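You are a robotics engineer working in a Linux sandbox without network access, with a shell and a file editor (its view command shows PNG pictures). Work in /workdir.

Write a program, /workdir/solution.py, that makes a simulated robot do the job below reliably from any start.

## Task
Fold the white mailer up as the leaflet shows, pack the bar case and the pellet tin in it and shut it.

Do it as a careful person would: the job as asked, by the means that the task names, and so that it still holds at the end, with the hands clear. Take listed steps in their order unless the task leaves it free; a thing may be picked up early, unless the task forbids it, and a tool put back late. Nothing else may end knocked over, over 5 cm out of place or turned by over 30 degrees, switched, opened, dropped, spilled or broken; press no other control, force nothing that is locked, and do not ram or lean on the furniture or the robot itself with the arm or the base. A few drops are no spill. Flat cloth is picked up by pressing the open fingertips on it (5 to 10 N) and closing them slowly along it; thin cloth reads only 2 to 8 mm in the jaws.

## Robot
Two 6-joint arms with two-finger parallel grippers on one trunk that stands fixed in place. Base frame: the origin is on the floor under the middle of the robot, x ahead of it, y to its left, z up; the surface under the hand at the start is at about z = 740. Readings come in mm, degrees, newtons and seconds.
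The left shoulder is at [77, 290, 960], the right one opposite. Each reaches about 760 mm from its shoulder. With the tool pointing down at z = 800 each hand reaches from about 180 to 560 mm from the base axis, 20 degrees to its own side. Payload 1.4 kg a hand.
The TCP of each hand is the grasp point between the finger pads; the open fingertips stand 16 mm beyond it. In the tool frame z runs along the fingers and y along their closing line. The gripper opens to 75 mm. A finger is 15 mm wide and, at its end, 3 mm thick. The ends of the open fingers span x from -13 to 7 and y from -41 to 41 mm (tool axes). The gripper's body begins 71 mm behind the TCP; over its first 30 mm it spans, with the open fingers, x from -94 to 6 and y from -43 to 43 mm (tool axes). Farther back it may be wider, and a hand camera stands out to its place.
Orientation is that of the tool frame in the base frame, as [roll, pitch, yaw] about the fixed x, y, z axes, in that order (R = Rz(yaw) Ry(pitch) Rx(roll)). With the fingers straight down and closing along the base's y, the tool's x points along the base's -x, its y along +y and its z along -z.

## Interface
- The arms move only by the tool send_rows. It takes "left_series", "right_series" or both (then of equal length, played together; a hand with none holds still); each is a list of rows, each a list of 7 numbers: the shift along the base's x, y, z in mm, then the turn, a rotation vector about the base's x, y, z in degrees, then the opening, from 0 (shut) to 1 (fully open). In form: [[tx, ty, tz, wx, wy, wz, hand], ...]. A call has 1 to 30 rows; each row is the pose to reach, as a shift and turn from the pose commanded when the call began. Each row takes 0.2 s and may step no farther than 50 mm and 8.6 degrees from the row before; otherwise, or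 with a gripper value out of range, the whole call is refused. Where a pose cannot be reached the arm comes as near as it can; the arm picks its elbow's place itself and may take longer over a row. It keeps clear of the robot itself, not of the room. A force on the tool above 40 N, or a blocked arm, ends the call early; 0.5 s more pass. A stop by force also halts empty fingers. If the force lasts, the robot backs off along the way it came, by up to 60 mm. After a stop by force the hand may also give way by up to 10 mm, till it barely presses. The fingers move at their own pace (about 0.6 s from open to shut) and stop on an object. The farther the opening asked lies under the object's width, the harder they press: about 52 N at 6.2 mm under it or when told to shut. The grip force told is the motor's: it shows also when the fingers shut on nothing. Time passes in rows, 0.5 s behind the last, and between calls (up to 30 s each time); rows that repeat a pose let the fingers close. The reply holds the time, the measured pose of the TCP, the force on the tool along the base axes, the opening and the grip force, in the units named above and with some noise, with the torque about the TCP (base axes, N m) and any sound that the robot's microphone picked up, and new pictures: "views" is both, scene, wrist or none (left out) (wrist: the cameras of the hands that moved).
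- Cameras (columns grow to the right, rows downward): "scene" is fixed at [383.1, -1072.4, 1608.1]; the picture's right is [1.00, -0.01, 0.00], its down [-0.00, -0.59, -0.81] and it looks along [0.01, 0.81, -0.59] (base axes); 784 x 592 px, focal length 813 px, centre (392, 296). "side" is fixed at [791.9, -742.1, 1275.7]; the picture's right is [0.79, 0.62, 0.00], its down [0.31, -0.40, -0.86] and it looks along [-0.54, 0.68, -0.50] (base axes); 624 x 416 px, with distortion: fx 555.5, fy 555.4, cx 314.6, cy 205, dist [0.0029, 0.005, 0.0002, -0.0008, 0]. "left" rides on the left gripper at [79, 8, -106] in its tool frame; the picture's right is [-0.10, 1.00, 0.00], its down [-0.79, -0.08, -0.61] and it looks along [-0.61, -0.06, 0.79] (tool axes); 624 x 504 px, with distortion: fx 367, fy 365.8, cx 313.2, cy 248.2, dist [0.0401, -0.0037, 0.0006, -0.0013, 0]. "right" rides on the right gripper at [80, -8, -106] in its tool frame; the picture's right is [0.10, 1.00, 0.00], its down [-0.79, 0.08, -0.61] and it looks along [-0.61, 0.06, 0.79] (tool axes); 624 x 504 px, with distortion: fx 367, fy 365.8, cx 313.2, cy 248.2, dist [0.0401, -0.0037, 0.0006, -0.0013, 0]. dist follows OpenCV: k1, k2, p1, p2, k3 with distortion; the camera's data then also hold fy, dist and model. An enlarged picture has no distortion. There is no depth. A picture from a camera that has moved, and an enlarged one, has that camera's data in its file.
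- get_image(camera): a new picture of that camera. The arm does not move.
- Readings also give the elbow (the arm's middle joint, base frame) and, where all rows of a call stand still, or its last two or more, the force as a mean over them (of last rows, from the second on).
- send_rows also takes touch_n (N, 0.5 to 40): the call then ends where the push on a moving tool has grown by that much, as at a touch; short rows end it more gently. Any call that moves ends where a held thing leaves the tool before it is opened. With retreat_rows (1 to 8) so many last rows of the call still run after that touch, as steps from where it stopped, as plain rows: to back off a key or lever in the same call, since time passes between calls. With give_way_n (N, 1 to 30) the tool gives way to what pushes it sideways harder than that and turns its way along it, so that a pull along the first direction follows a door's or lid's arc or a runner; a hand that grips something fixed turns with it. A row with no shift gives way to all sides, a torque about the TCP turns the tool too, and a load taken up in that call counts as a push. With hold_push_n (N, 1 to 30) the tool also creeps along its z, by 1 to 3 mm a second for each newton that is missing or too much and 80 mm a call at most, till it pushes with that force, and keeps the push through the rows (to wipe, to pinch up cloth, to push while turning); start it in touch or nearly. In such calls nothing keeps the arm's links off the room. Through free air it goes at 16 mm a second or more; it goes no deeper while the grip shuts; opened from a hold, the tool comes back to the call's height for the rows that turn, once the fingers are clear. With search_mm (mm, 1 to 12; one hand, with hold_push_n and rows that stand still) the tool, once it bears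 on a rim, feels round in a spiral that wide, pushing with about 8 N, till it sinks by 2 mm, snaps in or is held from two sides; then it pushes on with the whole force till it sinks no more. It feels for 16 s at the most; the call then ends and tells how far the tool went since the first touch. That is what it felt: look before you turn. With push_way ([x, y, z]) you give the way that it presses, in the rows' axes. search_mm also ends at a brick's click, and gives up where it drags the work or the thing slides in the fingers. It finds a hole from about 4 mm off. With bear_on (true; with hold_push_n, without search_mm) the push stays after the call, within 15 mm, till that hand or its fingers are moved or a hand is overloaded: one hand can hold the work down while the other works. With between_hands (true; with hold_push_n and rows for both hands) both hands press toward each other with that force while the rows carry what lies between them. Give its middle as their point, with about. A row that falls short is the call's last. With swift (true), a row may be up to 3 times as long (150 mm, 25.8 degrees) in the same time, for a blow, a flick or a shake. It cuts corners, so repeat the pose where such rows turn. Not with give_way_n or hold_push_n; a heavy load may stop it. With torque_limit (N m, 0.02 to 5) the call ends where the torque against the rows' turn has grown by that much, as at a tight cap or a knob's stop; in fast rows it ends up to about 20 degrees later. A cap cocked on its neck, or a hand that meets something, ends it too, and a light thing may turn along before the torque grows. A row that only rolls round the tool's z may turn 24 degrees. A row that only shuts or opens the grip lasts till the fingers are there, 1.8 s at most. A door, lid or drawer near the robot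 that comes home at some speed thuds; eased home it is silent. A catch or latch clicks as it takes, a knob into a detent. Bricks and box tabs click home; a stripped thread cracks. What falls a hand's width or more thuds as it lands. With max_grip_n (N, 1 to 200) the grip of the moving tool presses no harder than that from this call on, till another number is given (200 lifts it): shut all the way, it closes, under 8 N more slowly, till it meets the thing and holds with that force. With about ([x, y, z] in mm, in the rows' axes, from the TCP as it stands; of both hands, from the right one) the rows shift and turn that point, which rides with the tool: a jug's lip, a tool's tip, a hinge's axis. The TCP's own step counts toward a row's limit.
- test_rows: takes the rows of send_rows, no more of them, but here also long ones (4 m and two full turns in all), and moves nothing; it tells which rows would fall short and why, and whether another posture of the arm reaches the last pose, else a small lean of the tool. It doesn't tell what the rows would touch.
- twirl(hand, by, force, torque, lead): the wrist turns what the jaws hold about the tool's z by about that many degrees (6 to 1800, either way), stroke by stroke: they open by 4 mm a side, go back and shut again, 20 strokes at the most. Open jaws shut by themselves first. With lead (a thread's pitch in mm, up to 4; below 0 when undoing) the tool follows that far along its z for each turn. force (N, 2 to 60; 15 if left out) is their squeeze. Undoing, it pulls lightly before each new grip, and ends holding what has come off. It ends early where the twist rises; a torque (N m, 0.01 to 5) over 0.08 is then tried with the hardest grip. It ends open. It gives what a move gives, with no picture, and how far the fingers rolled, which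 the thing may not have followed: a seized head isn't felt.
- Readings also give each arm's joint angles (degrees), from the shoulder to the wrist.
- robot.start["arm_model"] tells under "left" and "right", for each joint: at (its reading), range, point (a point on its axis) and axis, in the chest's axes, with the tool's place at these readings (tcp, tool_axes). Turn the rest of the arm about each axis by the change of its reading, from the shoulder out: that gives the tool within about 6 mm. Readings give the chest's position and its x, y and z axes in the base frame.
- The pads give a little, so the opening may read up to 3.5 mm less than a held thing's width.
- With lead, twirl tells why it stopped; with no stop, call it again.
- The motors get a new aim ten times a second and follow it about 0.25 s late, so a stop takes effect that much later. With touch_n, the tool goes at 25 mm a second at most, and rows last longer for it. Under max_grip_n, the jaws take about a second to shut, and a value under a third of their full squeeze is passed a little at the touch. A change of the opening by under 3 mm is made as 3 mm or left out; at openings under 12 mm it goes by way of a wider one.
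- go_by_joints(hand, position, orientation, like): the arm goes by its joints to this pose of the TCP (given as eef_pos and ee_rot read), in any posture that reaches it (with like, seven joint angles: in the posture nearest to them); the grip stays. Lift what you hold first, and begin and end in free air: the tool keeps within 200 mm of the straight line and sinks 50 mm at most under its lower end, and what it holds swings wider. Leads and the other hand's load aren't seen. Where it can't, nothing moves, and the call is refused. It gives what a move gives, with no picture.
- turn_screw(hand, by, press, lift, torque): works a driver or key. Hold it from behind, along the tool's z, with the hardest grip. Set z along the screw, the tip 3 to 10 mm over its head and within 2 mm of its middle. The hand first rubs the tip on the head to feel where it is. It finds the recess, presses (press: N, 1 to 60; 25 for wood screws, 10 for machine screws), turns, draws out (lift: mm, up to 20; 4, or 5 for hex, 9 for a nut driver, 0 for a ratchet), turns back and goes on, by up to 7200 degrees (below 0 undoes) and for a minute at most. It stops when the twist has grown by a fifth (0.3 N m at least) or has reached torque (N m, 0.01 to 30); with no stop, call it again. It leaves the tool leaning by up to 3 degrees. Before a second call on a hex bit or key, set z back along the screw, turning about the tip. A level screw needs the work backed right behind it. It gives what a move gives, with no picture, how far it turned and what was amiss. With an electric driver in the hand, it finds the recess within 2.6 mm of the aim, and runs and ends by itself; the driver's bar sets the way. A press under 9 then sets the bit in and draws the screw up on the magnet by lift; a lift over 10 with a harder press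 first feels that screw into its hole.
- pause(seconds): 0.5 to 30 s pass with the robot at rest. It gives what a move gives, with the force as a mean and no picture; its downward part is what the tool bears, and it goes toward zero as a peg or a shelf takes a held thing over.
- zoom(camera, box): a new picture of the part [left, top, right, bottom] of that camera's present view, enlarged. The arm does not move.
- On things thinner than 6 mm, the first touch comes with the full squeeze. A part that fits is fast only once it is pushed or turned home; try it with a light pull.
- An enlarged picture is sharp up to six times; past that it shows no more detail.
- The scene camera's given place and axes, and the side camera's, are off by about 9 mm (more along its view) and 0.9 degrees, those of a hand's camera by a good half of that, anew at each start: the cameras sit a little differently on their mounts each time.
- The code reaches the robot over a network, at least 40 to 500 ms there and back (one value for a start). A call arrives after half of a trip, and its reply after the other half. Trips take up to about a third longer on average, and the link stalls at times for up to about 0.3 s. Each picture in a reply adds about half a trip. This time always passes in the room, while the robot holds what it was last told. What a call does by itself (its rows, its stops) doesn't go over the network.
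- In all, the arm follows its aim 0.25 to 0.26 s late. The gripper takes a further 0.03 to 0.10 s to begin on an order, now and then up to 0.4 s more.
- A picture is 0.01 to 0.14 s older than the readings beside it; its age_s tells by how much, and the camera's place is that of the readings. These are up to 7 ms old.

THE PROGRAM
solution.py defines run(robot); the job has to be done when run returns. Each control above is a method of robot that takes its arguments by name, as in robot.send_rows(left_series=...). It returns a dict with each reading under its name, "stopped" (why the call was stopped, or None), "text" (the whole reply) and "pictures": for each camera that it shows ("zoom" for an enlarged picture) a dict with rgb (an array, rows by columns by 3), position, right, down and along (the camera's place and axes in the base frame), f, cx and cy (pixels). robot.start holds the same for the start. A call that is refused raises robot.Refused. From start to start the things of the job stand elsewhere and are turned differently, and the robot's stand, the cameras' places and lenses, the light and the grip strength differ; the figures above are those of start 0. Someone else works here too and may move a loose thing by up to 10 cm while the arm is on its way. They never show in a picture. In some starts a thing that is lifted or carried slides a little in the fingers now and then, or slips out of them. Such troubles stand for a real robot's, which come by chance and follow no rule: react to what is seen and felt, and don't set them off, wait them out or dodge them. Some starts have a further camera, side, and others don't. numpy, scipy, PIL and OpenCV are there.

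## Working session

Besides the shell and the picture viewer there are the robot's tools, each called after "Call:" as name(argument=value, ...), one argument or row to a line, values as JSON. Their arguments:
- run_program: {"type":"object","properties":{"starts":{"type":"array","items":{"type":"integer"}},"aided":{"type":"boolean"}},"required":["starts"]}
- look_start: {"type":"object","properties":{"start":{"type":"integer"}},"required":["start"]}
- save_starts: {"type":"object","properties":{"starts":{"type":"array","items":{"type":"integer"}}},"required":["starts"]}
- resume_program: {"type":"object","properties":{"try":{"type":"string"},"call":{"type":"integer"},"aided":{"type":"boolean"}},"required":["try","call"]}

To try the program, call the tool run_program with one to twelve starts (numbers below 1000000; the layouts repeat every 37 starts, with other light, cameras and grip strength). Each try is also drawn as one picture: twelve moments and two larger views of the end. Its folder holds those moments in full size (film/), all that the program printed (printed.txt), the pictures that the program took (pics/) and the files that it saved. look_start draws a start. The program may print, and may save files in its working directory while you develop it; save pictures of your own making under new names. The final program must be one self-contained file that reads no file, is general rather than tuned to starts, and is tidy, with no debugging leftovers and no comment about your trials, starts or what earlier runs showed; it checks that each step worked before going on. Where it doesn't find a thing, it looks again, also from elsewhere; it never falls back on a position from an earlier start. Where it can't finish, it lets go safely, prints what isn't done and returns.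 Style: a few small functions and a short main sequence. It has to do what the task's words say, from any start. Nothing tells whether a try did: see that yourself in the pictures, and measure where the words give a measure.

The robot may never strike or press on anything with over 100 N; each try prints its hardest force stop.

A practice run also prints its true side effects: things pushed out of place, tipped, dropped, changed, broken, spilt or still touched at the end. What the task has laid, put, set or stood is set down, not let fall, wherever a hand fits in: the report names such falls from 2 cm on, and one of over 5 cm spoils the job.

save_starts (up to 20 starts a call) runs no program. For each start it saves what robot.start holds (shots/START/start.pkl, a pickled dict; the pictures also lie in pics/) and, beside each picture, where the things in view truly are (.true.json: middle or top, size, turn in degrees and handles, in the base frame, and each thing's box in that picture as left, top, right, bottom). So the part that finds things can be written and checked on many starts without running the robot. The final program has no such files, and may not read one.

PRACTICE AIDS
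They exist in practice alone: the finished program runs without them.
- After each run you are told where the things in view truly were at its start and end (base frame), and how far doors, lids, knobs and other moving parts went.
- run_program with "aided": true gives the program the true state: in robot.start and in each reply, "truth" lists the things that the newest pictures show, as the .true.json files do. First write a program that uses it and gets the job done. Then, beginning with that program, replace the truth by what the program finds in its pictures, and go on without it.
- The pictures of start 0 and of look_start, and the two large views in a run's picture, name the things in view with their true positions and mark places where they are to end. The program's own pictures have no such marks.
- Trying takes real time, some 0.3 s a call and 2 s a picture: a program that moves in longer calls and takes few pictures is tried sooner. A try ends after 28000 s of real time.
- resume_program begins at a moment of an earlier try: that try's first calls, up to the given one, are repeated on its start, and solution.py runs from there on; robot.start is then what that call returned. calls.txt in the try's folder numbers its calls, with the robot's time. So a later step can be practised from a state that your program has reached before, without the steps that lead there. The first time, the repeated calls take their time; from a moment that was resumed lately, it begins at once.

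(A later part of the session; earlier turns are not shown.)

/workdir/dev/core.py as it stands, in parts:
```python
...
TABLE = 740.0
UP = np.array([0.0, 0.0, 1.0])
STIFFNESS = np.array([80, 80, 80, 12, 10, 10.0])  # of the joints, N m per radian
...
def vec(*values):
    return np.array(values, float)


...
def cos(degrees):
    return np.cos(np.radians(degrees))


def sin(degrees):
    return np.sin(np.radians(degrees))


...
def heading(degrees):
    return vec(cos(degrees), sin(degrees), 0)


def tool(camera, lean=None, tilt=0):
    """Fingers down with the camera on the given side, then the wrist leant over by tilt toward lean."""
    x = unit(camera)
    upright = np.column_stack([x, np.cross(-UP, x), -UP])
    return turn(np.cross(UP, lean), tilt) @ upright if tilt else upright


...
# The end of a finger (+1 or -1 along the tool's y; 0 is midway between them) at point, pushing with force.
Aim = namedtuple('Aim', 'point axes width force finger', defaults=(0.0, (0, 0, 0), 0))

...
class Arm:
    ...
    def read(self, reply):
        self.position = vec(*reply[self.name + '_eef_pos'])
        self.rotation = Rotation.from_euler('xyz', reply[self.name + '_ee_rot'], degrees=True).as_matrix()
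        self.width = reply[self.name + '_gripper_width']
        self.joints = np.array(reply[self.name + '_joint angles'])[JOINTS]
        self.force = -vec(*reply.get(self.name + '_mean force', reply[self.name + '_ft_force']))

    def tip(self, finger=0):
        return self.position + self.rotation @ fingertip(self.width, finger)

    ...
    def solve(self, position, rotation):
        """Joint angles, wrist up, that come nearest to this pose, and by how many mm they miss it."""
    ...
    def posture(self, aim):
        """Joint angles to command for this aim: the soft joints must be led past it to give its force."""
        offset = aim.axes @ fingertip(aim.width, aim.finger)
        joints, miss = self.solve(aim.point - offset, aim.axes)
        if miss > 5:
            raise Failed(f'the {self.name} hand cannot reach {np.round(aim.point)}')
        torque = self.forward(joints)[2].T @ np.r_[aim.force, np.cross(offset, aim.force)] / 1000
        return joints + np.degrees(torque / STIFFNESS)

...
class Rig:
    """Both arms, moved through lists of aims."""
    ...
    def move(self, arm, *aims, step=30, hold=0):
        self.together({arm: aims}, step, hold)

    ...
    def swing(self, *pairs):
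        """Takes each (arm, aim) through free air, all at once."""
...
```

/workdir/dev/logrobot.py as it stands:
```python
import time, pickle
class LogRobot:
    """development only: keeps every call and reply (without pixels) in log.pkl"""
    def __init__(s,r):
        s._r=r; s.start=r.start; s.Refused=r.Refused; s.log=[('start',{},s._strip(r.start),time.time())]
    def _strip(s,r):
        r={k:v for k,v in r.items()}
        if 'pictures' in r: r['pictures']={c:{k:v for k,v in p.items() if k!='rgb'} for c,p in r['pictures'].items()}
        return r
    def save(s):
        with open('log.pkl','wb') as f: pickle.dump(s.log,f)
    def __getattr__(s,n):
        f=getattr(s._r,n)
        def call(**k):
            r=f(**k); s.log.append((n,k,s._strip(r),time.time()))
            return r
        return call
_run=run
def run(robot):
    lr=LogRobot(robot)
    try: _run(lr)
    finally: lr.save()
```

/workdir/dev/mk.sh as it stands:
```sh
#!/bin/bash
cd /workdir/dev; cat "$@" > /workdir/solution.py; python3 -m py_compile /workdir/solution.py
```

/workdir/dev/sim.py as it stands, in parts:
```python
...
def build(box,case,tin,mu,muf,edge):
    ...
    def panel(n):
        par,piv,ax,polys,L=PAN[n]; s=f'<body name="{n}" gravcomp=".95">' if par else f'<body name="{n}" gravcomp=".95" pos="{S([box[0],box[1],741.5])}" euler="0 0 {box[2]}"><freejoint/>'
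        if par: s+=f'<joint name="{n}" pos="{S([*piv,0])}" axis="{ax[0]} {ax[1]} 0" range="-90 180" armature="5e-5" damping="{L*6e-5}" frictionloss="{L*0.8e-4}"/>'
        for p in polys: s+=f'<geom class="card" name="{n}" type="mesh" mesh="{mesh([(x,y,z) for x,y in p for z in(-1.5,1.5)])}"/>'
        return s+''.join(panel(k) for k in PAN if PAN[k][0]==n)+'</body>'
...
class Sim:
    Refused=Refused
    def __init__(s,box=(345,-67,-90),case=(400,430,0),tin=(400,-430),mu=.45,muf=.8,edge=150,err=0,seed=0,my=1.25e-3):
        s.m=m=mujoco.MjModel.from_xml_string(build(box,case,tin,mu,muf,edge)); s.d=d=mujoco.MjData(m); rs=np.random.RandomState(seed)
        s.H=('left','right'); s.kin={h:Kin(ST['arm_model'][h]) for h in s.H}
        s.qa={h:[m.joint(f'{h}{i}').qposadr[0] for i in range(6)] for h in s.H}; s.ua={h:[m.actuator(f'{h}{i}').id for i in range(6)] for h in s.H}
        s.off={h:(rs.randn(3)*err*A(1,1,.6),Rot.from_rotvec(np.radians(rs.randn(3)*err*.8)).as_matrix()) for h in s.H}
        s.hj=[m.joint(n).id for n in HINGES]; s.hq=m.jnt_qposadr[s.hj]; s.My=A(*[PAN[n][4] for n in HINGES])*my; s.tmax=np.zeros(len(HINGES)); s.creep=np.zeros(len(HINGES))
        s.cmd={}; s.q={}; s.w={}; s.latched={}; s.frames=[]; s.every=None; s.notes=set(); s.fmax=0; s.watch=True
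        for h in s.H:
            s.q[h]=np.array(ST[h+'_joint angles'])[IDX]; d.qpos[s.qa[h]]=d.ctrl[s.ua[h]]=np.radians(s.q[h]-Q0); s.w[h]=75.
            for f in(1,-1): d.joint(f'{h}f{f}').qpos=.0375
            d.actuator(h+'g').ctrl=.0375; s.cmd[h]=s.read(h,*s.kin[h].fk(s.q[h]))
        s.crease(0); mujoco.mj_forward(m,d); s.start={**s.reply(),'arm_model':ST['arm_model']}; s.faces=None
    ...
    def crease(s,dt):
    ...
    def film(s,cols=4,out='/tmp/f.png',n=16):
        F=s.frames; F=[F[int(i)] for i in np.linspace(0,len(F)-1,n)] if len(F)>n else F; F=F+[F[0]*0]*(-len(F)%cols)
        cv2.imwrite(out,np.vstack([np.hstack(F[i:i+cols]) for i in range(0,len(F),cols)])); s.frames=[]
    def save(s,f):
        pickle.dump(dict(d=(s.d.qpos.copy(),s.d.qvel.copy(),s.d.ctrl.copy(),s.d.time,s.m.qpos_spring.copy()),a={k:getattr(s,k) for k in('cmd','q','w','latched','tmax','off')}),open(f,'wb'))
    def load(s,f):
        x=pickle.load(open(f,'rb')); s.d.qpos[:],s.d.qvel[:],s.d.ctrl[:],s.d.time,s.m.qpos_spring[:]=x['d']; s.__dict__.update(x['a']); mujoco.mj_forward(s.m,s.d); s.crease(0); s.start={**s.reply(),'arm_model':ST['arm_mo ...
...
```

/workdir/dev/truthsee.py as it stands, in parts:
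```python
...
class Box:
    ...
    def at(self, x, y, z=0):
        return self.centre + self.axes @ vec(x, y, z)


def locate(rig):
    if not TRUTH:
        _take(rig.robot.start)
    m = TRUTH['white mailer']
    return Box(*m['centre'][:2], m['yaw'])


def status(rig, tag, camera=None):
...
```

Call:
run_program(
  starts=[31,24],
  aided=true,
)

```text
start 31: the program ran to its end; ended at 67 s after 37 calls; force stops 0; side effects: none; picture: runs/015_start31/film.png
truly, at the start (base frame, mm): white mailer middle [340.0, -176.0, 741.0], turned -5.0 degrees; bar case middle [277.0, 290.0, 748.0], turned 70.0 degrees; white mailer inside top [340.0, -172.0, 743.0], turned -5.0 degrees; pellet tin middle [487.0, -362.0, 748.0], turned -113.0 degrees; white mailer front wall middle [333.0, -260.0, 741.0], turned to 0.0 degrees (shut 90.0, open 0.0); white mailer left front ear middle [215.0, -249.0, 741.0], turned to -0.0 degrees (shut 90.0, open 0.0); white mailer left outer wall middle [211.0, -165.0, 741.0], turned to -0.0 degrees (shut 90.0, open 0.0); white mailer left wall top middle [178.0, -162.0, 741.0], turned to -0.0 degrees (shut 90.0, open 0.0); white mailer left inner wall middle [144.0, -160.0, 741.0], turned to -0.0 degrees (shut 90.0, open 0.0); white mailer right front ear middle [451.0, -269.0, 741.0], turned to -0.0 degrees (shut 90.0, open 0.0); white mailer left back ear middle [229.0, -83.0, 741.0], turned to 0.0 degrees (shut 90.0, open 0.0); white mailer back wall middle [347.0, -92.0, 741.0], turned to -0.0 degrees (shut 90.0, open 0.0); white mailer right outer wall middle [468.0, -187.0, 741.0], turned to -0.0 degrees (shut 90.0, open 0.0); white mailer right wall top middle [502.0, -190.0, 741.0], turned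 to 0.0 degrees (shut 90.0, open 0.0); white mailer right back ear middle [465.0, -103.0, 741.0], turned to 0.0 degrees (shut 90.0, open 0.0); white mailer right inner wall middle [535.0, -193.0, 741.0], turned to 0.0 degrees (shut 90.0, open 0.0)
truly, at the end (base frame, mm): white mailer middle [342.0, -175.0, 741.0], turned -4.0 degrees; bar case middle [277.0, 290.0, 748.0], turned 70.0 degrees; white mailer inside top [342.0, -171.0, 743.0], turned -4.0 degrees; pellet tin middle [487.0, -362.0, 748.0], turned -113.0 degrees; white mailer front wall middle [336.0, -259.0, 744.0], turned to 4.5 degrees (shut 90.0, open 0.0); white mailer back wall middle [348.0, -90.0, 742.0], turned to 0.1 degrees (shut 90.0, open 0.0); white mailer right front ear middle [454.0, -266.0, 744.0], turned to 0.0 degrees (shut 90.0, open 0.0); white mailer right outer wall middle [470.0, -184.0, 742.0], turned to 0.1 degrees (shut 90.0, open 0.0); white mailer right back ear middle [466.0, -100.0, 742.0], turned to -0.0 degrees (shut 90.0, open 0.0); white mailer lid middle [353.0, -8.0, 742.0], turned to -0.2 degrees (shut 90.0, open 0.0); white mailer right wall top middle [504.0, -186.0, 742.0], turned to -0.0 degrees (shut 90.0, open 0.0); white mailer left back ear middle [229.0, -83.0, 742.0], turned to -0.0 degrees (shut 90.0, open 0.0); white mailer left outer wall middle [213.0, -165.0, 742.0], turned to 0.1 degrees (shut 90.0, open 0.0); white mailer left front ear middle [217.0, -249.0, 744.0], turned to 0.0 degrees (shut 90.0, open 0.0); white mailer right lid wing middle [463.0, -15.0, 742.0], turned to 0.1 degrees (shut 90.0, open 0.0); white mailer right inner wall middle [537.0, -189.0, 742.0], turned to -0.0 degrees (shut 90.0, open 0.0)
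truly, parts that move: white mailer front wall turns from 90 (shut) to 0 (open) degrees: 0 at the start, 0 to 18.3 on the way, 4.5 at the end; white mailer left front ear turns from 90 (shut) to 0 (open) degrees: -0 at the start, -0 to -0 on the way, 0 at the end; white mailer left outer wall turns from 90 (shut) to 0 (open) degrees: -0 at the start, -0 to 0.1 on the way, 0.1 at the end; white mailer left wall top turns from 90 (shut) to 0 (open) degrees: -0 at the start, -0 to -0 on the way, -0 at the end; white mailer left inner wall turns from 90 (shut) to 0 (open) degrees: -0 at the start, -0 to -0 on the way, -0 at the end; white mailer right front ear turns from 90 (shut) to 0 (open) degrees: -0 at the start, -0 to -0 on the way, 0 at the end; white mailer left back ear turns from 90 (shut) to 0 (open) degrees: 0 at the start, 0 to 0 on the way, -0 at the end; white mailer back wall turns from 90 (shut) to 0 (open) degrees: -0 at the start, -0 to 4.4 on the way, 0.1 at the end
above: box 340,-176,-5 tilt 0 |  | L -1,284,51 F -0,-1,-0 w75 R 2,23,54 F -0,0,-0 w0
pushed 8: box 340,-176,-5 tilt 0 |  | L -2,272,2 F 1,-8,-2 w75 R -3,18,-5 F -0,3,-14 w0
  carried 0.5: box 340,-176,-5 tilt 0 |  | L -2,272,3 F -1,-7,-1 w75 R -3,18,-5 F -0,3,-14 w0
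  carried 2: box 340,-176,-5 tilt 0 |  | L -1,272,7 F -1,-8,0 w75 R -3,18,-5 F 1,3,-15 w0
  carried 5: box 340,-176,-5 tilt 0 |  | L -2,272,17 F 1,-7,0 w75 R -3,18,-5 F 1,3,-15 w0
  carried 10: box 340,-176,-5 tilt 0 | BW4 lid6 | L -1,269,36 F -0,-6,1 w75 R -3,18,-5 F -0,3,-14 w0
free: box 340,-176,-5 tilt 0 |  | L 1,289,41 F -2,1,0 w75 R -3,18,-5 F 1,3,-15 w0
pushed 12: box 340,-180,-5 tilt 0 |  | L -2,272,2 F 0,-10,1 w75 R -2,20,-4 F 1,5,-16 w0
  carried 0.5: box 340,-180,-5 tilt 0 |  | L -2,271,3 F -1,-11,0 w75 R -3,19,-4 F 0,5,-16 w0
  carried 2: box 340,-180,-5 tilt 0 |  | L -2,271,6 F -0,-10,1 w75 R -3,19,-4 F 1,5,-16 w0
  carried 5: box 340,-180,-5 tilt 0 | lid3 | L -2,271,18 F -1,-11,-0 w75 R -3,19,-4 F 1,5,-16 w0
  carried 10: box 340,-180,-5 tilt 0 | BW4 TF3 lid7 | L -2,269,37 F -0,-10,-2 w75 R -2,19,-4 F 0,5,-16 w0
free: box 340,-180,-5 tilt 0 |  | L 0,293,40 F 2,-0,0 w75 R -2,19,-4 F -0,5,-16 w0
above: box 340,-179,-5 tilt 0 |  | L 20,26,63 F 2,-2,-1 w0 R 34,-123,51 F -0,-0,0 w75
pushed 14: box 341,-175,-4 tilt 0 |  | L 17,25,2 F 1,-4,-22 w0 R 35,-112,-1 F 1,13,-6 w75
  carried 2: box 341,-175,-4 tilt 0 |  | L 17,25,2 F 1,-5,-24 w0 R 35,-112,-1 F -0,14,1 w75
  carried 7: box 341,-175,-4 tilt 0 | FW4 | L 17,25,2 F 1,-4,-24 w0 R 35,-111,4 F 0,13,1 w75
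  carried 15: box 342,-175,-4 tilt 0 | FW13 | L 16,25,2 F 0,-4,-25 w0 R 34,-110,13 F 1,14,2 w75
  carried 25: box 342,-175,-4 tilt 0 | FW18 | L 16,25,1 F 1,-4,-23 w0 R 35,-108,18 F -0,13,0 w75
  carried 35: box 342,-175,-4 tilt 0 | FW4 | L 16,25,1 F 2,-6,-25 w0 R 27,-56,34 F 0,-0,1 w75
  carried 45: box 342,-175,-4 tilt 0 | FW4 | L 16,25,1 F 1,-4,-22 w0 R 26,-46,39 F 0,1,0 w75
free: box 342,-175,-4 tilt 0 | FW4 | L 16,25,1 F 1,-4,-23 w0 R 30,-114,54 F -1,-0,0 w75
end: box 342,-175,-4 tilt 0 | FW4 | L 19,21,60 F 0,-0,1 w0 R 30,-114,54 F -1,1,-1 w75

start 24: the program ran to its end; ended at 14 s after 7 calls; force stops 0; side effects: none; picture: runs/015_start24/film.png
truly, at the start (base frame, mm): white mailer middle [345.0, -67.0, 741.0], turned -90.0 degrees; bar case middle [478.0, 192.0, 748.0], turned -89.0 degrees; white mailer inside top [349.0, -66.0, 743.0], turned -90.0 degrees; pellet tin middle [399.0, -358.0, 748.0], turned -109.0 degrees; white mailer left front ear middle [261.0, 51.0, 741.0], turned to -0.0 degrees (shut 90.0, open 0.0); white mailer right inner wall middle [347.0, -263.0, 741.0], turned to 0.0 degrees (shut 90.0, open 0.0); white mailer right wall top middle [346.0, -229.0, 741.0], turned to 0.0 degrees (shut 90.0, open 0.0); white mailer right outer wall middle [346.0, -196.0, 741.0], turned to -0.0 degrees (shut 90.0, open 0.0); white mailer left outer wall middle [344.0, 62.0, 741.0], turned to -0.0 degrees (shut 90.0, open 0.0); white mailer left wall top middle [344.0, 96.0, 741.0], turned to 0.0 degrees (shut 90.0, open 0.0); white mailer right back ear middle [429.0, -185.0, 741.0], turned to 0.0 degrees (shut 90.0, open 0.0); white mailer left inner wall middle [343.0, 130.0, 741.0], turned to 0.0 degrees (shut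 90.0, open 0.0); white mailer front wall middle [261.0, -67.0, 741.0], turned to 0.0 degrees (shut 90.0, open 0.0); white mailer right front ear middle [263.0, -186.0, 741.0], turned to -0.0 degrees (shut 90.0, open 0.0); white mailer right lid wing middle [514.0, -175.0, 741.0], turned to 0.0 degrees (shut 90.0, open 0.0); white mailer left back ear middle [427.0, 53.0, 741.0], turned to 0.0 degrees (shut 90.0, open 0.0)
truly, at the end (base frame, mm): white mailer middle [373.0, -39.0, 742.0], turned -24.0 degrees; bar case middle [420.0, 272.0, 748.0], turned -140.0 degrees; white mailer inside top [375.0, -36.0, 743.0], turned -24.0 degrees; pellet tin middle [399.0, -358.0, 748.0], turned -109.0 degrees; white mailer right front ear middle [448.0, -164.0, 742.0], turned to 0.0 degrees (shut 90.0, open 0.0); white mailer left back ear middle [298.0, 85.0, 742.0], turned to -0.0 degrees (shut 90.0, open 0.0); white mailer right wall top middle [522.0, -106.0, 742.0], turned to 0.1 degrees (shut 90.0, open 0.0); white mailer right outer wall middle [491.0, -92.0, 742.0], turned to -0.0 degrees (shut 90.0, open 0.0); white mailer right inner wall middle [552.0, -119.0, 742.0], turned to 0.0 degrees (shut 90.0, open 0.0); white mailer left wall top middle [224.0, 27.0, 742.0], turned to 0.0 degrees (shut 90.0, open 0.0); white mailer left inner wall middle [194.0, 40.0, 742.0], turned to 0.0 degrees (shut 90.0, open 0.0); white mailer left outer wall middle [255.0, 13.0, 742.0], turned to 0.0 degrees (shut 90.0, open 0.0); white mailer left lid wing middle [341.0, 158.0, 742.0], turned to 0.1 degrees (shut 90.0, open 0.0); white mailer right back ear middle [515.0, -12.0, 742.0], turned to 0.0 degrees (shut 90.0, open 0.0); white mailer left front ear middle [231.0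, -67.0, 742.0], turned to 0.0 degrees (shut 90.0, open 0.0); white mailer front wall middle [339.0, -116.0, 742.0], turned to 0.0 degrees (shut 90.0, open 0.0)
truly, parts that move: white mailer left front ear turns from 90 (shut) to 0 (open) degrees: -0 at the start, -0 to -0 on the way, 0 at the end; white mailer right inner wall turns from 90 (shut) to 0 (open) degrees: 0 at the start, 0 to 0 on the way, 0 at the end; white mailer right wall top turns from 90 (shut) to 0 (open) degrees: 0 at the start, 0 to 0.1 on the way, 0.1 at the end; white mailer right outer wall turns from 90 (shut) to 0 (open) degrees: -0 at the start, -0 to -0 on the way, -0 at the end; white mailer left outer wall turns from 90 (shut) to 0 (open) degrees: -0 at the start, -0 to 0.1 on the way, 0 at the end; white mailer left wall top turns from 90 (shut) to 0 (open) degrees: 0 at the start, 0 to 0 on the way, 0 at the end; white mailer right back ear turns from 90 (shut) to 0 (open) degrees: 0 at the start, 0 to 0 on the way, 0 at the end; white mailer left inner wall turns from 90 (shut) to 0 (open) degrees: 0 at the start, 0 to 0 on the way, 0 at the end
down: box 345,-67,-90 tilt 0 |  | L -162,68,-0 F -1,-1,-3 w0 R 163,-70,-1 F 1,-0,0 w0
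squeezed: box 354,-59,-87 tilt 0 |  | L -139,56,-1 F 4,-1,-3 w0 R 143,-61,-1 F -2,1,-1 w0
slid: box 361,-58,-71 tilt 0 |  | L -140,50,0 F -1,-3,-1 w0 R 144,-61,-2 F -1,2,-2 w0
slid: box 367,-49,-49 tilt 0 |  | L -142,47,0 F -1,-3,-3 w0 R 144,-59,-1 F -1,4,-3 w0
slid: box 372,-39,-24 tilt 0 |  | L -146,48,-0 F 1,-1,-2 w0 R 143,-60,-1 F -0,4,-3 w0
off: box 373,-39,-24 tilt 0 |  | L -169,56,43 F -1,1,-0 w0 R 160,-58,40 F 0,2,0 w0
```

```bash
cd /workdir/dev; cat > t4.py <<'E'
import pickle
exec(''.join(open(f).read() for f in('core.py','truthsee.py')))
np.set_printoptions(precision=0,suppress=True,linewidth=200)
st=pickle.load(open('../shots/31/start.pkl','rb'))
L,R=Arm('left',st),Arm('right',st)
print(R.limits.T)
def grip(hinge,out,ang,r,x):
    a=cos(ang)*out+sin(ang)*UP
    return hinge+(r+16)*a,np.column_stack([x,np.cross(-a,x),-a])
for cam in (-1,1):
  print('cam',cam)
  for cx in 300,360,420:
    for cy in -160,-100,-40:
        b=Box(cx,cy,0); o=[]
        for ang in 30,150,160:
            q,e=R.solve(*grip(b.at(30*cam*-1,-54,1.5),-b.y,ang,30,cam*b.x)); o.append(f'{q} {e:.0f}')
        q,e=L.solve(*grip(b.at(0,290,3),b.y,30,0,cam*b.x)); o.append(f'{q} {e:.0f}')
        print(cx,cy,*o,sep=' | ')
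E
python3 t4.py; python3 - <<'E'
import pickle,glob
for d in sorted(glob.glob('/workdir/runs/01[0-2]*/log.pkl')):
    L=pickle.load(open(d,'rb'))
    print(d,[(r['left_gripper_width'],r['left_grip_force']) for n,k,r,t in L if r.get('left_grip_force',0)>5][:6],[(r['right_gripper_width'],r['right_grip_force']) for n,k,r,t in L if r.get('right_grip_force',0)>5][-12::2])
E
```

```text
[[-148.  -88.    2.  -88.    2. -118.]
 [ 173.  118.  175.   88.  178.  118.]]
cam -1
300 | -160 | [-17.  51. 110.  46.  34. -32.] 0 | [ 41.  70.  71.  87. 131.  60.] 0 | [ 42.  84.  50.  88. 134.  69.] 98 | [  2.  44. 132.  -1.  30.   5.] 0
300 | -100 | [ -7.  46. 119.  26.  31. -14.] 0 | [ 46.  86.  34.  88. 127.  65.] 127 | [ 48.  99.  13.  88. 129.  73.] 167 | [-10.  47. 124.  24.  31. -19.] 0
300 | -40 | [  4.  44. 126.   4.  30.   8.] 0 | [ 51.  98.   2.  88. 123.  68.] 147 | [ 52. 100.   2.  88. 125.  75.] 195 | [-21.  52. 115.  45.  36. -37.] 0
360 | -160 | [-15.  58.  93.  53.  33. -28.] 0 | [ 36.  83.  42.  88. 135.  55.] 66 | [ 37.  88.  38.  83. 138.  66.] 192 | [  2.  50. 116.  11.  30.   4.] 0
360 | -100 | [ -6.  53. 102.  35.  30. -11.] 0 | [ 41. 100.   2.  88. 131.  60.] 114 | [ 43. 101.   2.  88. 134.  70.] 170 | [ -8.  53. 109.  32.  31. -16.] 0
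360 | -40 | [  3.  50. 109.  15.  30.   7.] 0 | [ 46.  98.   2.  88. 127.  64.] 144 | [ 47.  99.   2.  88. 130.  72.] 183 | [-17.  58.  99.  51.  34. -32.] 0
420 | -160 | [-13.  68.  71.  62.  32. -24.] 0 | [ 32. 100.   2.  88. 137.  51.] 87 | [ 33. 102.   2.  88. 142.  62.] 140 | [ 2. 57. 98. 22. 30.  3.] 0
420 | -100 | [ -5.  62.  82.  45.  30. -10.] 0 | [ 37.  98.   2.  88. 134.  57.] 119 | [ 39. 100.   2.  88. 137.  67.] 161 | [ -7.  60.  90.  41.  31. -13.] 0
420 | -40 | [ 3. 59. 89. 27. 30.  6.] 0 | [ 42.  97.   2.  88. 130.  61.] 135 | [ 43.  99.   2.  88. 133.  70.] 174 | [-15.  65.  80.  59.  33. -28.] 0
cam 1
300 | -160 | [ -25.   23.  153.   40.   38. -118.] 374 | [  58.   57.  104.   75.  117. -107.] 0 | [  60.   68.   94.   85.  118. -101.] 0 | [   5.   38.  158.  -26.   30. -118.] 184
300 | -100 | [  -9.   26.  162.    7.   31. -118.] 283 | [  63.   65.   86.   86.  113. -104.] 0 | [ 64.  76.  72.  88. 114. -99.] 57 | [ -10.   32.  154.   12.   32. -118.] 292
300 | -40 | [   9.   36.  166.  -38.   31. -118.] 157 | [  67.   76.   59.   88.  110. -102.] 75 | [ 68.  87.  32.  88. 111. -98.] 262 | [ -24.   30.  145.   40.   38. -118.] 370
360 | -160 | [ -19.   30.  141.   40.   35. -118.] 348 | [  50.   61.   93.   79.  124. -113.] 0 | [  52.   72.   82.   88.  126. -105.] 13 | [   4.   39.  144.  -10.   30. -118.] 192
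360 | -100 | [  -7.   30.  148.   13.   31. -118.] 269 | [  56.   70.   74.   88.  119. -109.] 16 | [  57.  118.    2.   88.  121. -103.] 240 | [  -8.   36.  140.   17.   31. -118.] 278
360 | -40 | [   7.   35.  152.  -19.   31. -118.] 172 | [  60.   86.   33.   88.  116. -106.] 145 | [  61.  103.    9.   88.  117. -101.] 158 | [ -19.   36.  133.   41.   35. -118.] 347
420 | -160 | [ -16.   36.  127.   42.   34. -118.] 328 | [  43.   67.   79.   84.  129. -118.] 0 | [  45.  118.    2.   88.  132. -109.] 218 | [   3.   43.  129.    2.   30. -118.] 197
420 | -100 | [  -5.   36.  134.   19.   30. -118.] 260 | [  49.  118.    2.   88.  125. -113.] 204 | [  50.   98.   17.   88.  127. -106.] 214 | [  -7.   42.  125.   24.   31. -118.] 268
420 | -40 | [   6.   38.  138.   -5.   30. -118.] 182 | [  54.   99.    8.   88.  121. -110.] 117 | [  55.  102.    2.   88.  123. -104.] 167 | [-19.  55. 108.  47.  35. 118.] 97
/workdir/runs/010_start24/log.pkl [(0.0, 42.3), (0.0, 42.3), (0.0, 42.1), (0.0, 42.0), (0.0, 42.8), (0.0, 42.5)] [(0.0, 42.6), (0.0, 42.3), (0.0, 42.6), (0.0, 42.4), (0.0, 42.4)]
/workdir/runs/011_start24/log.pkl [(0.0, 42.3), (0.0, 42.3), (0.0, 42.1), (0.0, 42.6), (0.0, 42.8), (0.0, 41.9)] [(0.0, 42.8), (0.0, 42.3), (0.0, 42.5), (0.0, 42.2)]
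/workdir/runs/012_start24/log.pkl [(0.0, 42.3), (0.0, 42.3), (0.0, 42.4), (0.0, 42.6), (0.0, 42.8), (0.0, 41.8)] [(0.0, 42.2), (0.0, 42.2), (0.0, 42.1), (2.0, 55.1), (2.0, 54.4), (2.0, 54.9)]
```

```bash
cd /workdir/dev; cp steps.py old/steps_v1.py; python3 - <<'E'
s=open('core.py').read()
s=s.replace("""Aim = namedtuple('Aim', 'point axes width force finger', defaults=(0.0, (0, 0, 0), 0))""","""Aim = namedtuple('Aim', 'point axes width force finger torque', defaults=(0.0, NONE, 0, NONE))""")
s=s.replace("UP = np.array([0.0, 0.0, 1.0])","UP, NONE = np.array([0.0, 0.0, 1.0]), np.zeros(3)")
s=s.replace("np.cross(offset, aim.force)] / 1000","np.cross(offset, aim.force) + aim.torque] / 1000")
open('core.py','w').write(s)
s=open('sim.py').read()
s=s.replace("mu=.45,muf=.8","mu=.5,muf=.55").replace('range="-90 180"','range="-120 172"')
open('sim.py','w').write(s)
E
cat > steps.py <<'E'


# ---------------------------------------------------------------- moves

def shifted(aim, by):
    return aim._replace(point=aim.point + by, force=NONE, torque=NONE)


def raised(aim, by):
    return shifted(aim, by * UP)


def rest_aim(arm):
    return Aim(vec(340, 290 * arm.side, 930), tool(heading(180)), 75)


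def press(rig, arm, aim, height=30):
    """Comes down from above and leans on the aim."""
    rig.move(arm, raised(aim, height), raised(aim, 15), raised(aim, 1), aim._replace(force=aim.force / 2), aim)


def lift_off(rig, arm, by=40):
    rig.move(arm, raised(arm.aim, 2), raised(arm.aim, by))


class Crease:
    """A crease through point; out is the way that its flap lies before folding, toward the way that it folds."""

    def __init__(self, point, out, toward=UP):
        self.point, self.out, self.toward = point, out, toward
        self.axis = np.cross(out, toward)

    def along(self, angle):
        return cos(angle) * self.out + sin(angle) * self.toward

    def at(self, angle, radius):
        return self.point + radius * self.along(angle)

    def hand(self, angle):
        """Tool axes with the fingers along the flap at this angle, pointing at the crease, and the camera toward the robot."""
        x, z = -np.sign(self.axis[0]) * self.axis, -self.along(angle)
        return np.column_stack([x, np.cross(z, x), z])

    @property
    def outer_finger(self):
        return 1 if self.hand(90)[:, 1] @ self.out > 0 else -1

    def push(self, angle, radius, axes, force, width=0, finger=0):
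        """A fingertip on the flap's outer face, pushing square to it."""
        normal = self.along(angle + 90)
        return Aim(self.at(angle, radius) - 4 * normal, axes, width, force * normal, finger)


def carry_edge(rig, arm, crease, length, thrust, lift, top):
    """Nothing fits under a flat flap: a finger pushes against its edge and takes it up by friction."""
    aim = Aim(crease.at(0, length + 10) - 1.5 * UP, crease.hand(73), 75, -3 * UP, crease.outer_finger)
    press(rig, arm, aim)
    level = arm.tip(aim.finger)[2] - crease.point[2]
    edge = lambda angle, force: aim._replace(point=crease.at(angle, length) + level * UP, force=force)
    rig.move(arm, edge(0, -thrust * crease.out - 3 * UP), step=10)
    status(rig, 'pushed')
    arc = lambda a: edge(a, -thrust * crease.along(a) + lift * min(1, a / 15) * crease.along(a + 90))
    rig.move(arm, *map(arc, np.linspace(0, top, 7)[1:]), step=10)
    status(rig, 'carried')
    rig.move(arm, edge(top, NONE), shifted(arm.aim, 20 * crease.along(top)), step=20)


def get_under(rig, arm, crease, length, depth, width):
    """Slides a finger along the table, in under the raised edge of a flap."""
    aim = Aim(crease.at(0, length + 15) - 0.5 * UP, crease.hand(32), width, -2 * UP, crease.outer_finger if width else 0)
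    rig.move(arm, raised(aim, 50))
    press(rig, arm, aim)
    aim = aim._replace(point=crease.at(0, length - depth) - 0.5 * UP, force=-2 * UP - 4 * crease.out)
    rig.move(arm, aim, step=12)
    status(rig, 'under')


def fold_front(rig):
    box, holder, worker = locate(rig), rig.left, rig.right
    front, back = Crease(box.at(30, -54, 1.5), -box.y), Crease(box.at(0, 54, 1.5), box.y)
    hold = Aim(box.at(20, 25, 3), back.hand(60), 0, -26 * UP - 4 * box.y)
    rig.swing((worker, Aim(box.at(30, -125, 50), front.hand(73), 75, finger=front.outer_finger)), (holder, raised(hold, 60)))
    press(rig, holder, hold)
    carry_edge(rig, worker, front, 61, 18, 4, 40)
    status(rig, 'gap')
    get_under(rig, worker, front, 61, 14, 0)
    hand = lambda a: front.hand(np.interp(a, (20, 110, 170), (32, 50, 70)))
    rig.move(worker, *[front.push(a, 46, hand(a), 5.2) for a in range(20, 111, 10)], step=12)
    status(rig, 'up')
    rig.move(holder, raised(hold, 2), shifted(hold, 30 * UP + 60 * box.y))
    rig.move(worker, *[front.push(a, 46, hand(a), 5.2 + (a - 110) / 10) for a in range(120, 171, 10)], step=12)
    status(rig, 'over')
    rig.move(worker, *[front.push(a, 46, hand(a), 4 * (a - 90) / 80) for a in (160, 140, 120, 100, 80, 60)], step=20)
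    status(rig, 'front free', 'scene')


def fold_back(rig):
    box, holder, worker = locate(rig), rig.right, rig.left
    front, back = Crease(box.at(30, -54, 1.5), -box.y), Crease(box.at(0, 54, 1.5), box.y)
    hold = Aim(box.at(0, -8, 3), front.hand(65), 0, -22 * UP + 3 * box.y)
    rig.move(holder, raised(holder.aim, 70))
    rig.swing((worker, Aim(box.at(0, 285, 50), back.hand(73), 75, finger=back.outer_finger)), (holder, raised(hold, 85)))
    press(rig, holder, hold)
    carry_edge(rig, worker, back, 221, 9, 1.2, 32)
    status(rig, 'gap')
    get_under(rig, worker, back, 221, 25, 40)

    def gripped(wall, lid, push=7.5, strut=0):
        force = push * back.along(wall + 90) - strut * back.along(wall)
        torque = np.cross(-85 * back.along(lid), force) - 30 * push * back.axis
        return Aim(back.at(wall, 61) + 85 * back.along(lid), back.hand(lid), 0, force, 0, torque)

    grip = gripped(20, 32, 0)
    rig.move(worker, shifted(grip, 45 * back.along(32))._replace(width=20), grip._replace(width=20), step=20)
    status(rig, 'around')
    rig.move(worker, grip, hold=3)
    status(rig, 'gripped')
    lid = lambda wall: np.interp(wall, (20, 90, 170), (32, 55, 80))
    for walls in (30, 45, 60), (75, 90, 105), (120, 135, 150), (160, 170):
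        rig.move(worker, *[gripped(a, lid(a), np.interp(a, (20, 50, 150, 170), (4, 7.5, 7.5, 11)), 3) for a in walls], step=15)
        status(rig, 'back')
    rig.move(worker, *[gripped(a, a - 45, 7.5 * (a - 90) / 80) for a in (150, 130, 110, 90)], step=15)
    status(rig, 'returned')
    rig.move(worker, worker.aim._replace(width=30), shifted(worker.aim._replace(width=30), 95 * back.along(45)), step=25)
    lift_off(rig, holder, 90)
    status(rig, 'back free', 'scene')
E
cat > t1.py <<'E'
import sys,time
from sim import *
exec(''.join(open(f).read() for f in('core.py','truthsee.py','steps.py')))
s=Sim(box=(340,-60,0)); s.views=[((650,0,200),(0,40,70))]; rig=Rig(s); t=time.time()
try:
    fold_front(rig); fold_back(rig); s.save('/tmp/s_walls.pkl')
finally: s.film(); print(time.time()-t)
E
python3 t1.py | cut -c1-260
```

```text
pushed: box 340,-60,0 tilt 0 |  | L 20,26,4 F -1,-4,-27 w0 R 31,-116,1 F 3,20,-3 w76
carried: box 340,-60,0 tilt 0 | FW24 | L 21,27,4 F -1,-4,-27 w0 R 31,-110,26 F 0,18,-1 w76
gap: box 340,-60,0 tilt 0 | FW10 | L 21,27,4 F -1,-4,-27 w0 R 31,-113,52 F -1,-1,1 w75
under: box 340,-60,0 tilt 0 | FW14 | L 21,27,4 F -1,-4,-27 w0 R 28,-99,1 F -3,5,0 w0
up: box 340,-60,0 tilt 0 | FW106 | L 21,27,4 F -1,-4,-27 w0 R 29,-43,45 F 0,6,-1 w0
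over: box 328,95,7 tilt 0 | FW53 | L 26,-74,32 F -2,2,1 w0 R 13,-175,1 F 4,3,-6 w0
front free: box 328,95,7 tilt 0 | FW53 | L 26,-74,32 F -2,2,1 w0 R 15,-244,35 F 0,-1,-1 w0
pushed: box 328,95,7 tilt 0 | FW54 | R -2,-8,4 F -1,2,-23 w0
carried: box 328,95,7 tilt 0 | FW54 BW3 lid39 TF6 | L 1,231,116 F 0,-7,-1 w75 R -1,-8,4 F -1,2,-23 w0
gap: box 328,95,7 tilt 0 | FW54 lid15 | L -0,257,126 F 0,1,2 w75 R -1,-8,4 F -0,2,-23 w0
under: box 328,95,7 tilt 0 | FW54 lid16 | R -1,-8,4 F -0,2,-23 w0
around: box 328,95,7 tilt 0 | FW54 BW6 lid26 | L -0,188,65 F -1,-3,0 w20 R -1,-8,4 F -0,2,-23 w0
gripped: box 328,95,7 tilt 0 | FW54 BW8 lid26 | L 0,190,62 F -1,-3,1 w3 R -1,-8,4 F -0,3,-23 w0
back: box 328,95,7 tilt 0 | FW54 BW43 lid20 TF-21 | L 0,138,127 F -2,-12,-4 w8 R -1,-8,4 F -0,3,-23 w0
back: box 328,95,7 tilt 0 | FW54 BW54 lid45 TF-42 | L -0,73,145 F 0,-8,-9 w11 R -1,-8,4 F -0,3,-23 w0
back: box 328,95,7 tilt 0 | FW54 BW26 lid102 TF-48 | L -0,49,103 F 1,-6,-5 w12 R -1,-8,4 F -0,3,-23 w0
back: box 328,95,7 tilt 0 | FW54 BW10 lid124 TF-46 | L -1,45,79 F 1,-5,-6 w11 R -1,-8,4 F -0,3,-23 w0 ('hands', (14, 56.0, 'left rail', 'right j5'))
returned: box 328,95,7 tilt 0 | FW54 BW20 lid63 TF-37 | L -0,120,120 F 0,-1,-3 w8 R -1,-8,4 F 0,3,-23 w0 right rail x tuck flap ('hands', (-34, 57.8, 'left finger-1 2', 'right j5'))
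back free: box 328,95,7 tilt 0 | FW54 BW31 lid64 TF-36 | L 0,180,189 F 0,1,1 w30 R 1,-7,94 F 2,1,0 w0
10.838805198669434
```

```bash
cd /workdir/dev; python3 - <<'E'
s=open('steps.py').read()
s=s[:s.index('def fold_front')]+'''def sweep_over(rig, arm, crease, first, extra):
    """Pushes a wall over till it lies on the base, so that it springs back to upright."""
    hand = lambda a: crease.hand(np.interp(a, (50, 110, 170), (32, 50, 68)))
    for angles in range(first, 111, 10), range(120, 151, 10), (160, 170, 175):
        rig.move(arm, *[crease.push(a, 45, hand(a), np.interp(a, (90, 120, 170), (5.4, 5.4 + extra, 10 + extra))) for a in angles], step=12)
        status(rig, 'swept')
    rig.move(arm, *[crease.push(a, 45, hand(a), max(0, 4 * (a - 90) / 80)) for a in (165, 140, 120, 100, 80, 60)], step=20)


def fold_front(rig):
    box, holder, worker = locate(rig), rig.left, rig.right
    front, back = Crease(box.at(30, -54, 1.5), -box.y), Crease(box.at(0, 54, 1.5), box.y)
    hold = Aim(box.at(20, 32, 3), back.hand(58), 0, -26 * UP - 4 * box.y)
    rig.swing((worker, Aim(box.at(30, -125, 50), front.hand(73), 75, finger=front.outer_finger)), (holder, raised(hold, 60)))
    press(rig, holder, hold)
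    carry_edge(rig, worker, front, 61, 18, 4, 40)
    status(rig, 'gap')
    get_under(rig, worker, front, 61, 14, 0)
    sweep_over(rig, worker, front, 20, 0)
    lift_off(rig, holder, 60)
    status(rig, 'front free', 'scene')


def fold_back(rig):
    box, holder, worker = locate(rig), rig.right, rig.left
    front, back = Crease(box.at(30, -54, 1.5), -box.y), Crease(box.at(0, 54, 1.5), box.y)
    lid = Crease(box.at(0, 115, 1.5), box.y)
    hold = Aim(box.at(0, -22, 3), front.hand(67), 0, -24 * UP + 3 * box.y)
    rig.move(holder, raised(holder.aim, 70))
    rig.swing((worker, Aim(box.at(0, 285, 50), lid.hand(73), 75, finger=lid.outer_finger)), (holder, raised(hold, 85)))
    press(rig, holder, hold)
    carry_edge(rig, worker, lid, 160, 9, 1.4, 28)
    status(rig, 'gap')
    get_under(rig, worker, lid, 160, 35, 0)
    rig.move(worker, *[back.push(a, r, back.hand(32), 240 / r) for a, r in ((10, 186), (20, 175), (35, 165), (50, 150), (60, 120))], step=20)
    status(rig, 'lid up')
    rig.move(worker, *[back.push(60, r, back.hand(32), 240 / r) for r in (90, 65, 45)], step=15)
    status(rig, 'slid down')
    sweep_over(rig, worker, back, 70, 5)
    lift_off(rig, holder, 90)
    status(rig, 'back free', 'scene')
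'''
open('steps.py','w').write(s)
E
python3 t1.py | cut -c1-260
```

```text
pushed: box 340,-60,0 tilt 0 |  | L 20,33,4 F -1,-4,-27 w0 R 31,-116,1 F 3,20,-3 w76
carried: box 340,-60,0 tilt 0 | FW24 | L 20,33,4 F -1,-4,-27 w0 R 31,-110,26 F 0,18,-1 w76
gap: box 340,-60,0 tilt 0 | FW11 | L 20,33,4 F -1,-4,-27 w0 R 31,-113,52 F -1,-1,1 w75
under: box 340,-60,0 tilt 0 | FW14 | L 20,33,4 F -1,-4,-27 w0 R 28,-99,1 F -3,5,0 w0
swept: box 340,-60,0 tilt 0 | FW106 | L 20,33,4 F -1,-4,-27 w0 R 29,-45,42 F 0,6,-0 w0
swept: box 340,-60,0 tilt 0 | FW143 RFE-8 LFE-8 | L 20,33,4 F -1,-4,-27 w0 R 29,-22,28 F 4,8,-8 w0
swept: box 340,-60,0 tilt 0 | FW173 RFE-43 LFE-43 | L 20,33,4 F -1,-4,-27 w0 R 29,-13,9 F 3,3,-10 w0
front free: box 340,-60,0 tilt 0 | FW91 RFE-31 LFE-31 | L 23,31,65 F 1,-1,-1 w0 R 28,-81,36 F 2,-1,0 w0
pushed: box 340,-60,0 tilt 0 | FW79 RFE-31 LFE-31 | L 1,276,1 F 1,-11,-3 w75 R 0,-21,4 F -1,2,-24 w0 right finger-1 2 x front wall
carried: box 340,-60,0 tilt 0 | FW79 BW8 lid13 TF7 RFE-31 LFE-31 | L 1,262,72 F 0,-11,-0 w75 R 0,-21,4 F -1,2,-25 w0 right finger-1 2 x front wall
gap: box 340,-60,0 tilt 0 | FW79 RFE-31 LFE-31 | L -1,274,82 F 1,1,2 w75 R 0,-21,4 F -0,2,-25 w0 right finger-1 2 x front wall
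under: box 341,-65,-0 tilt 0 | FW80 RFE-31 LFE-31 | L 1,276,1 F 1,-28,-13 w0 R -0,-21,4 F 0,4,-26 w0 right finger-1 2 x front wall
lid up: box 342,-70,-2 tilt 0 | FW82 TF9 RFE-31 LFE-31 | L -6,122,114 F -2,-1,-2 w0 R 0,-22,4 F -0,6,-27 w0 right finger-1 2 x front wall
slid down: box 342,-70,-2 tilt 0 | FW82 TF9 RFE-31 LFE-31 | L -6,79,58 F 2,-2,-2 w0 R 0,-21,4 F -0,6,-27 w0 right finger-1 2 x front wall
swept: box 342,-70,-2 tilt 0 | FW82 TF9 RFE-31 LFE-31 | L -4,31,57 F 3,-2,-1 w0 R 0,-21,4 F -0,6,-27 w0 right finger-1 2 x front wall
swept: box 342,-70,-2 tilt 0 | FW82 TF9 RFE-31 LFE-31 | L -11,29,4 F 3,-3,-1 w0 R 0,-21,4 F -0,6,-27 w0 right finger-1 2 x front wall
swept: box 342,-70,-2 tilt 0 | FW82 TF9 RFE-31 LFE-31 | L -11,29,4 F 4,-5,-15 w0 R 0,-21,4 F -0,6,-27 w0 right finger-1 2 x front wall
back free: box 342,-70,-2 tilt 0 | FW90 TF9 RFE-31 LFE-31 | L -5,90,38 F -1,-0,-0 w0 R 1,-14,93 F 1,1,0 w0 right finger-1 2 x front wall
10.731978416442871
```

```bash
cd /workdir/dev; sed -i 's/carry_edge(rig, worker, lid, 160, 9, 1.4, 28)/carry_edge(rig, worker, lid, 160, 9, 1.4, 45)/' steps.py; python3 t1.py | cut -c1-200 | tail -11; cat > x1.py <<'E'


def run(robot):
    rig = Rig(robot)
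    fold_front(rig)
    fold_back(rig)
E
./mk.sh core.py truthsee.py steps.py x1.py logrobot.py
```

```text
pushed: box 340,-60,0 tilt 0 | FW79 RFE-31 LFE-31 | L 1,276,1 F 1,-11,-3 w75 R 0,-21,4 F -1,2,-24 w0 right finger-1 2 x front wall
carried: box 340,-60,0 tilt 0 | FW79 lid41 TF7 RFE-31 LFE-31 | L 1,233,110 F 0,-9,-3 w75 R 0,-21,4 F -1,2,-24 w0 right finger-1 2 x front wall
gap: box 340,-60,0 tilt 0 | FW79 lid16 RFE-31 LFE-31 | L -1,242,125 F 1,1,2 w75 R 0,-21,4 F -0,2,-25 w0 right finger-1 2 x front wall
under: box 340,-60,0 tilt 0 | FW79 lid17 RFE-31 LFE-31 | L -3,235,1 F -3,-3,1 w0 R 0,-21,4 F -0,2,-25 w0 right finger-1 2 x front wall
lid up: box 340,-60,0 tilt 0 | FW79 BW35 lid48 RFE-31 LFE-31 | L 2,116,114 F -2,-4,-3 w0 R 0,-21,4 F -0,2,-25 w0 right finger-1 2 x front wall
slid down: box 340,-60,0 tilt 0 | FW79 BW39 lid100 RFE-31 LFE-31 | L 5,71,68 F 1,-6,-5 w0 R 0,-21,4 F -0,2,-25 w0 right finger-1 2 x front wall
swept: box 340,-61,0 tilt 0 | FW78 BW77 lid71 TF-17 RFE-30 LFE-30 | L 6,33,85 F 2,-17,-15 w0 R 0,-21,4 F 0,4,-24 w0 right body x tuck flap right finger-1 2 x front wall right j6 x tuck flap right rail
swept: box 340,-62,0 tilt 0 | FW77 BW78 lid70 TF-17 RFE-29 LFE-29 | L 6,32,85 F 6,-30,-37 w0 R 0,-21,4 F 2,6,-24 w0 right body x tuck flap right finger-1 2 x front wall right j6 x tuck flap right rail
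swept: box 340,-62,0 tilt 0 | FW77 BW78 lid70 TF-17 RFE-29 LFE-28 | L 6,32,85 F 5,-27,-49 w0 R 0,-21,4 F 2,6,-24 w0 right body x tuck flap right finger-1 2 x front wall right j6 x tuck flap right rail
back free: box 340,-62,0 tilt 2 | FW90 BW34 lid110 TF-7 RFE-31 LFE-31 | L 6,75,61 F -1,-2,-7 w0 R 2,-20,94 F 1,1,0 w0 right body x tuck flap right finger-1 2 x front wall right j6 x tuck flap right ra
13.004993200302124
```

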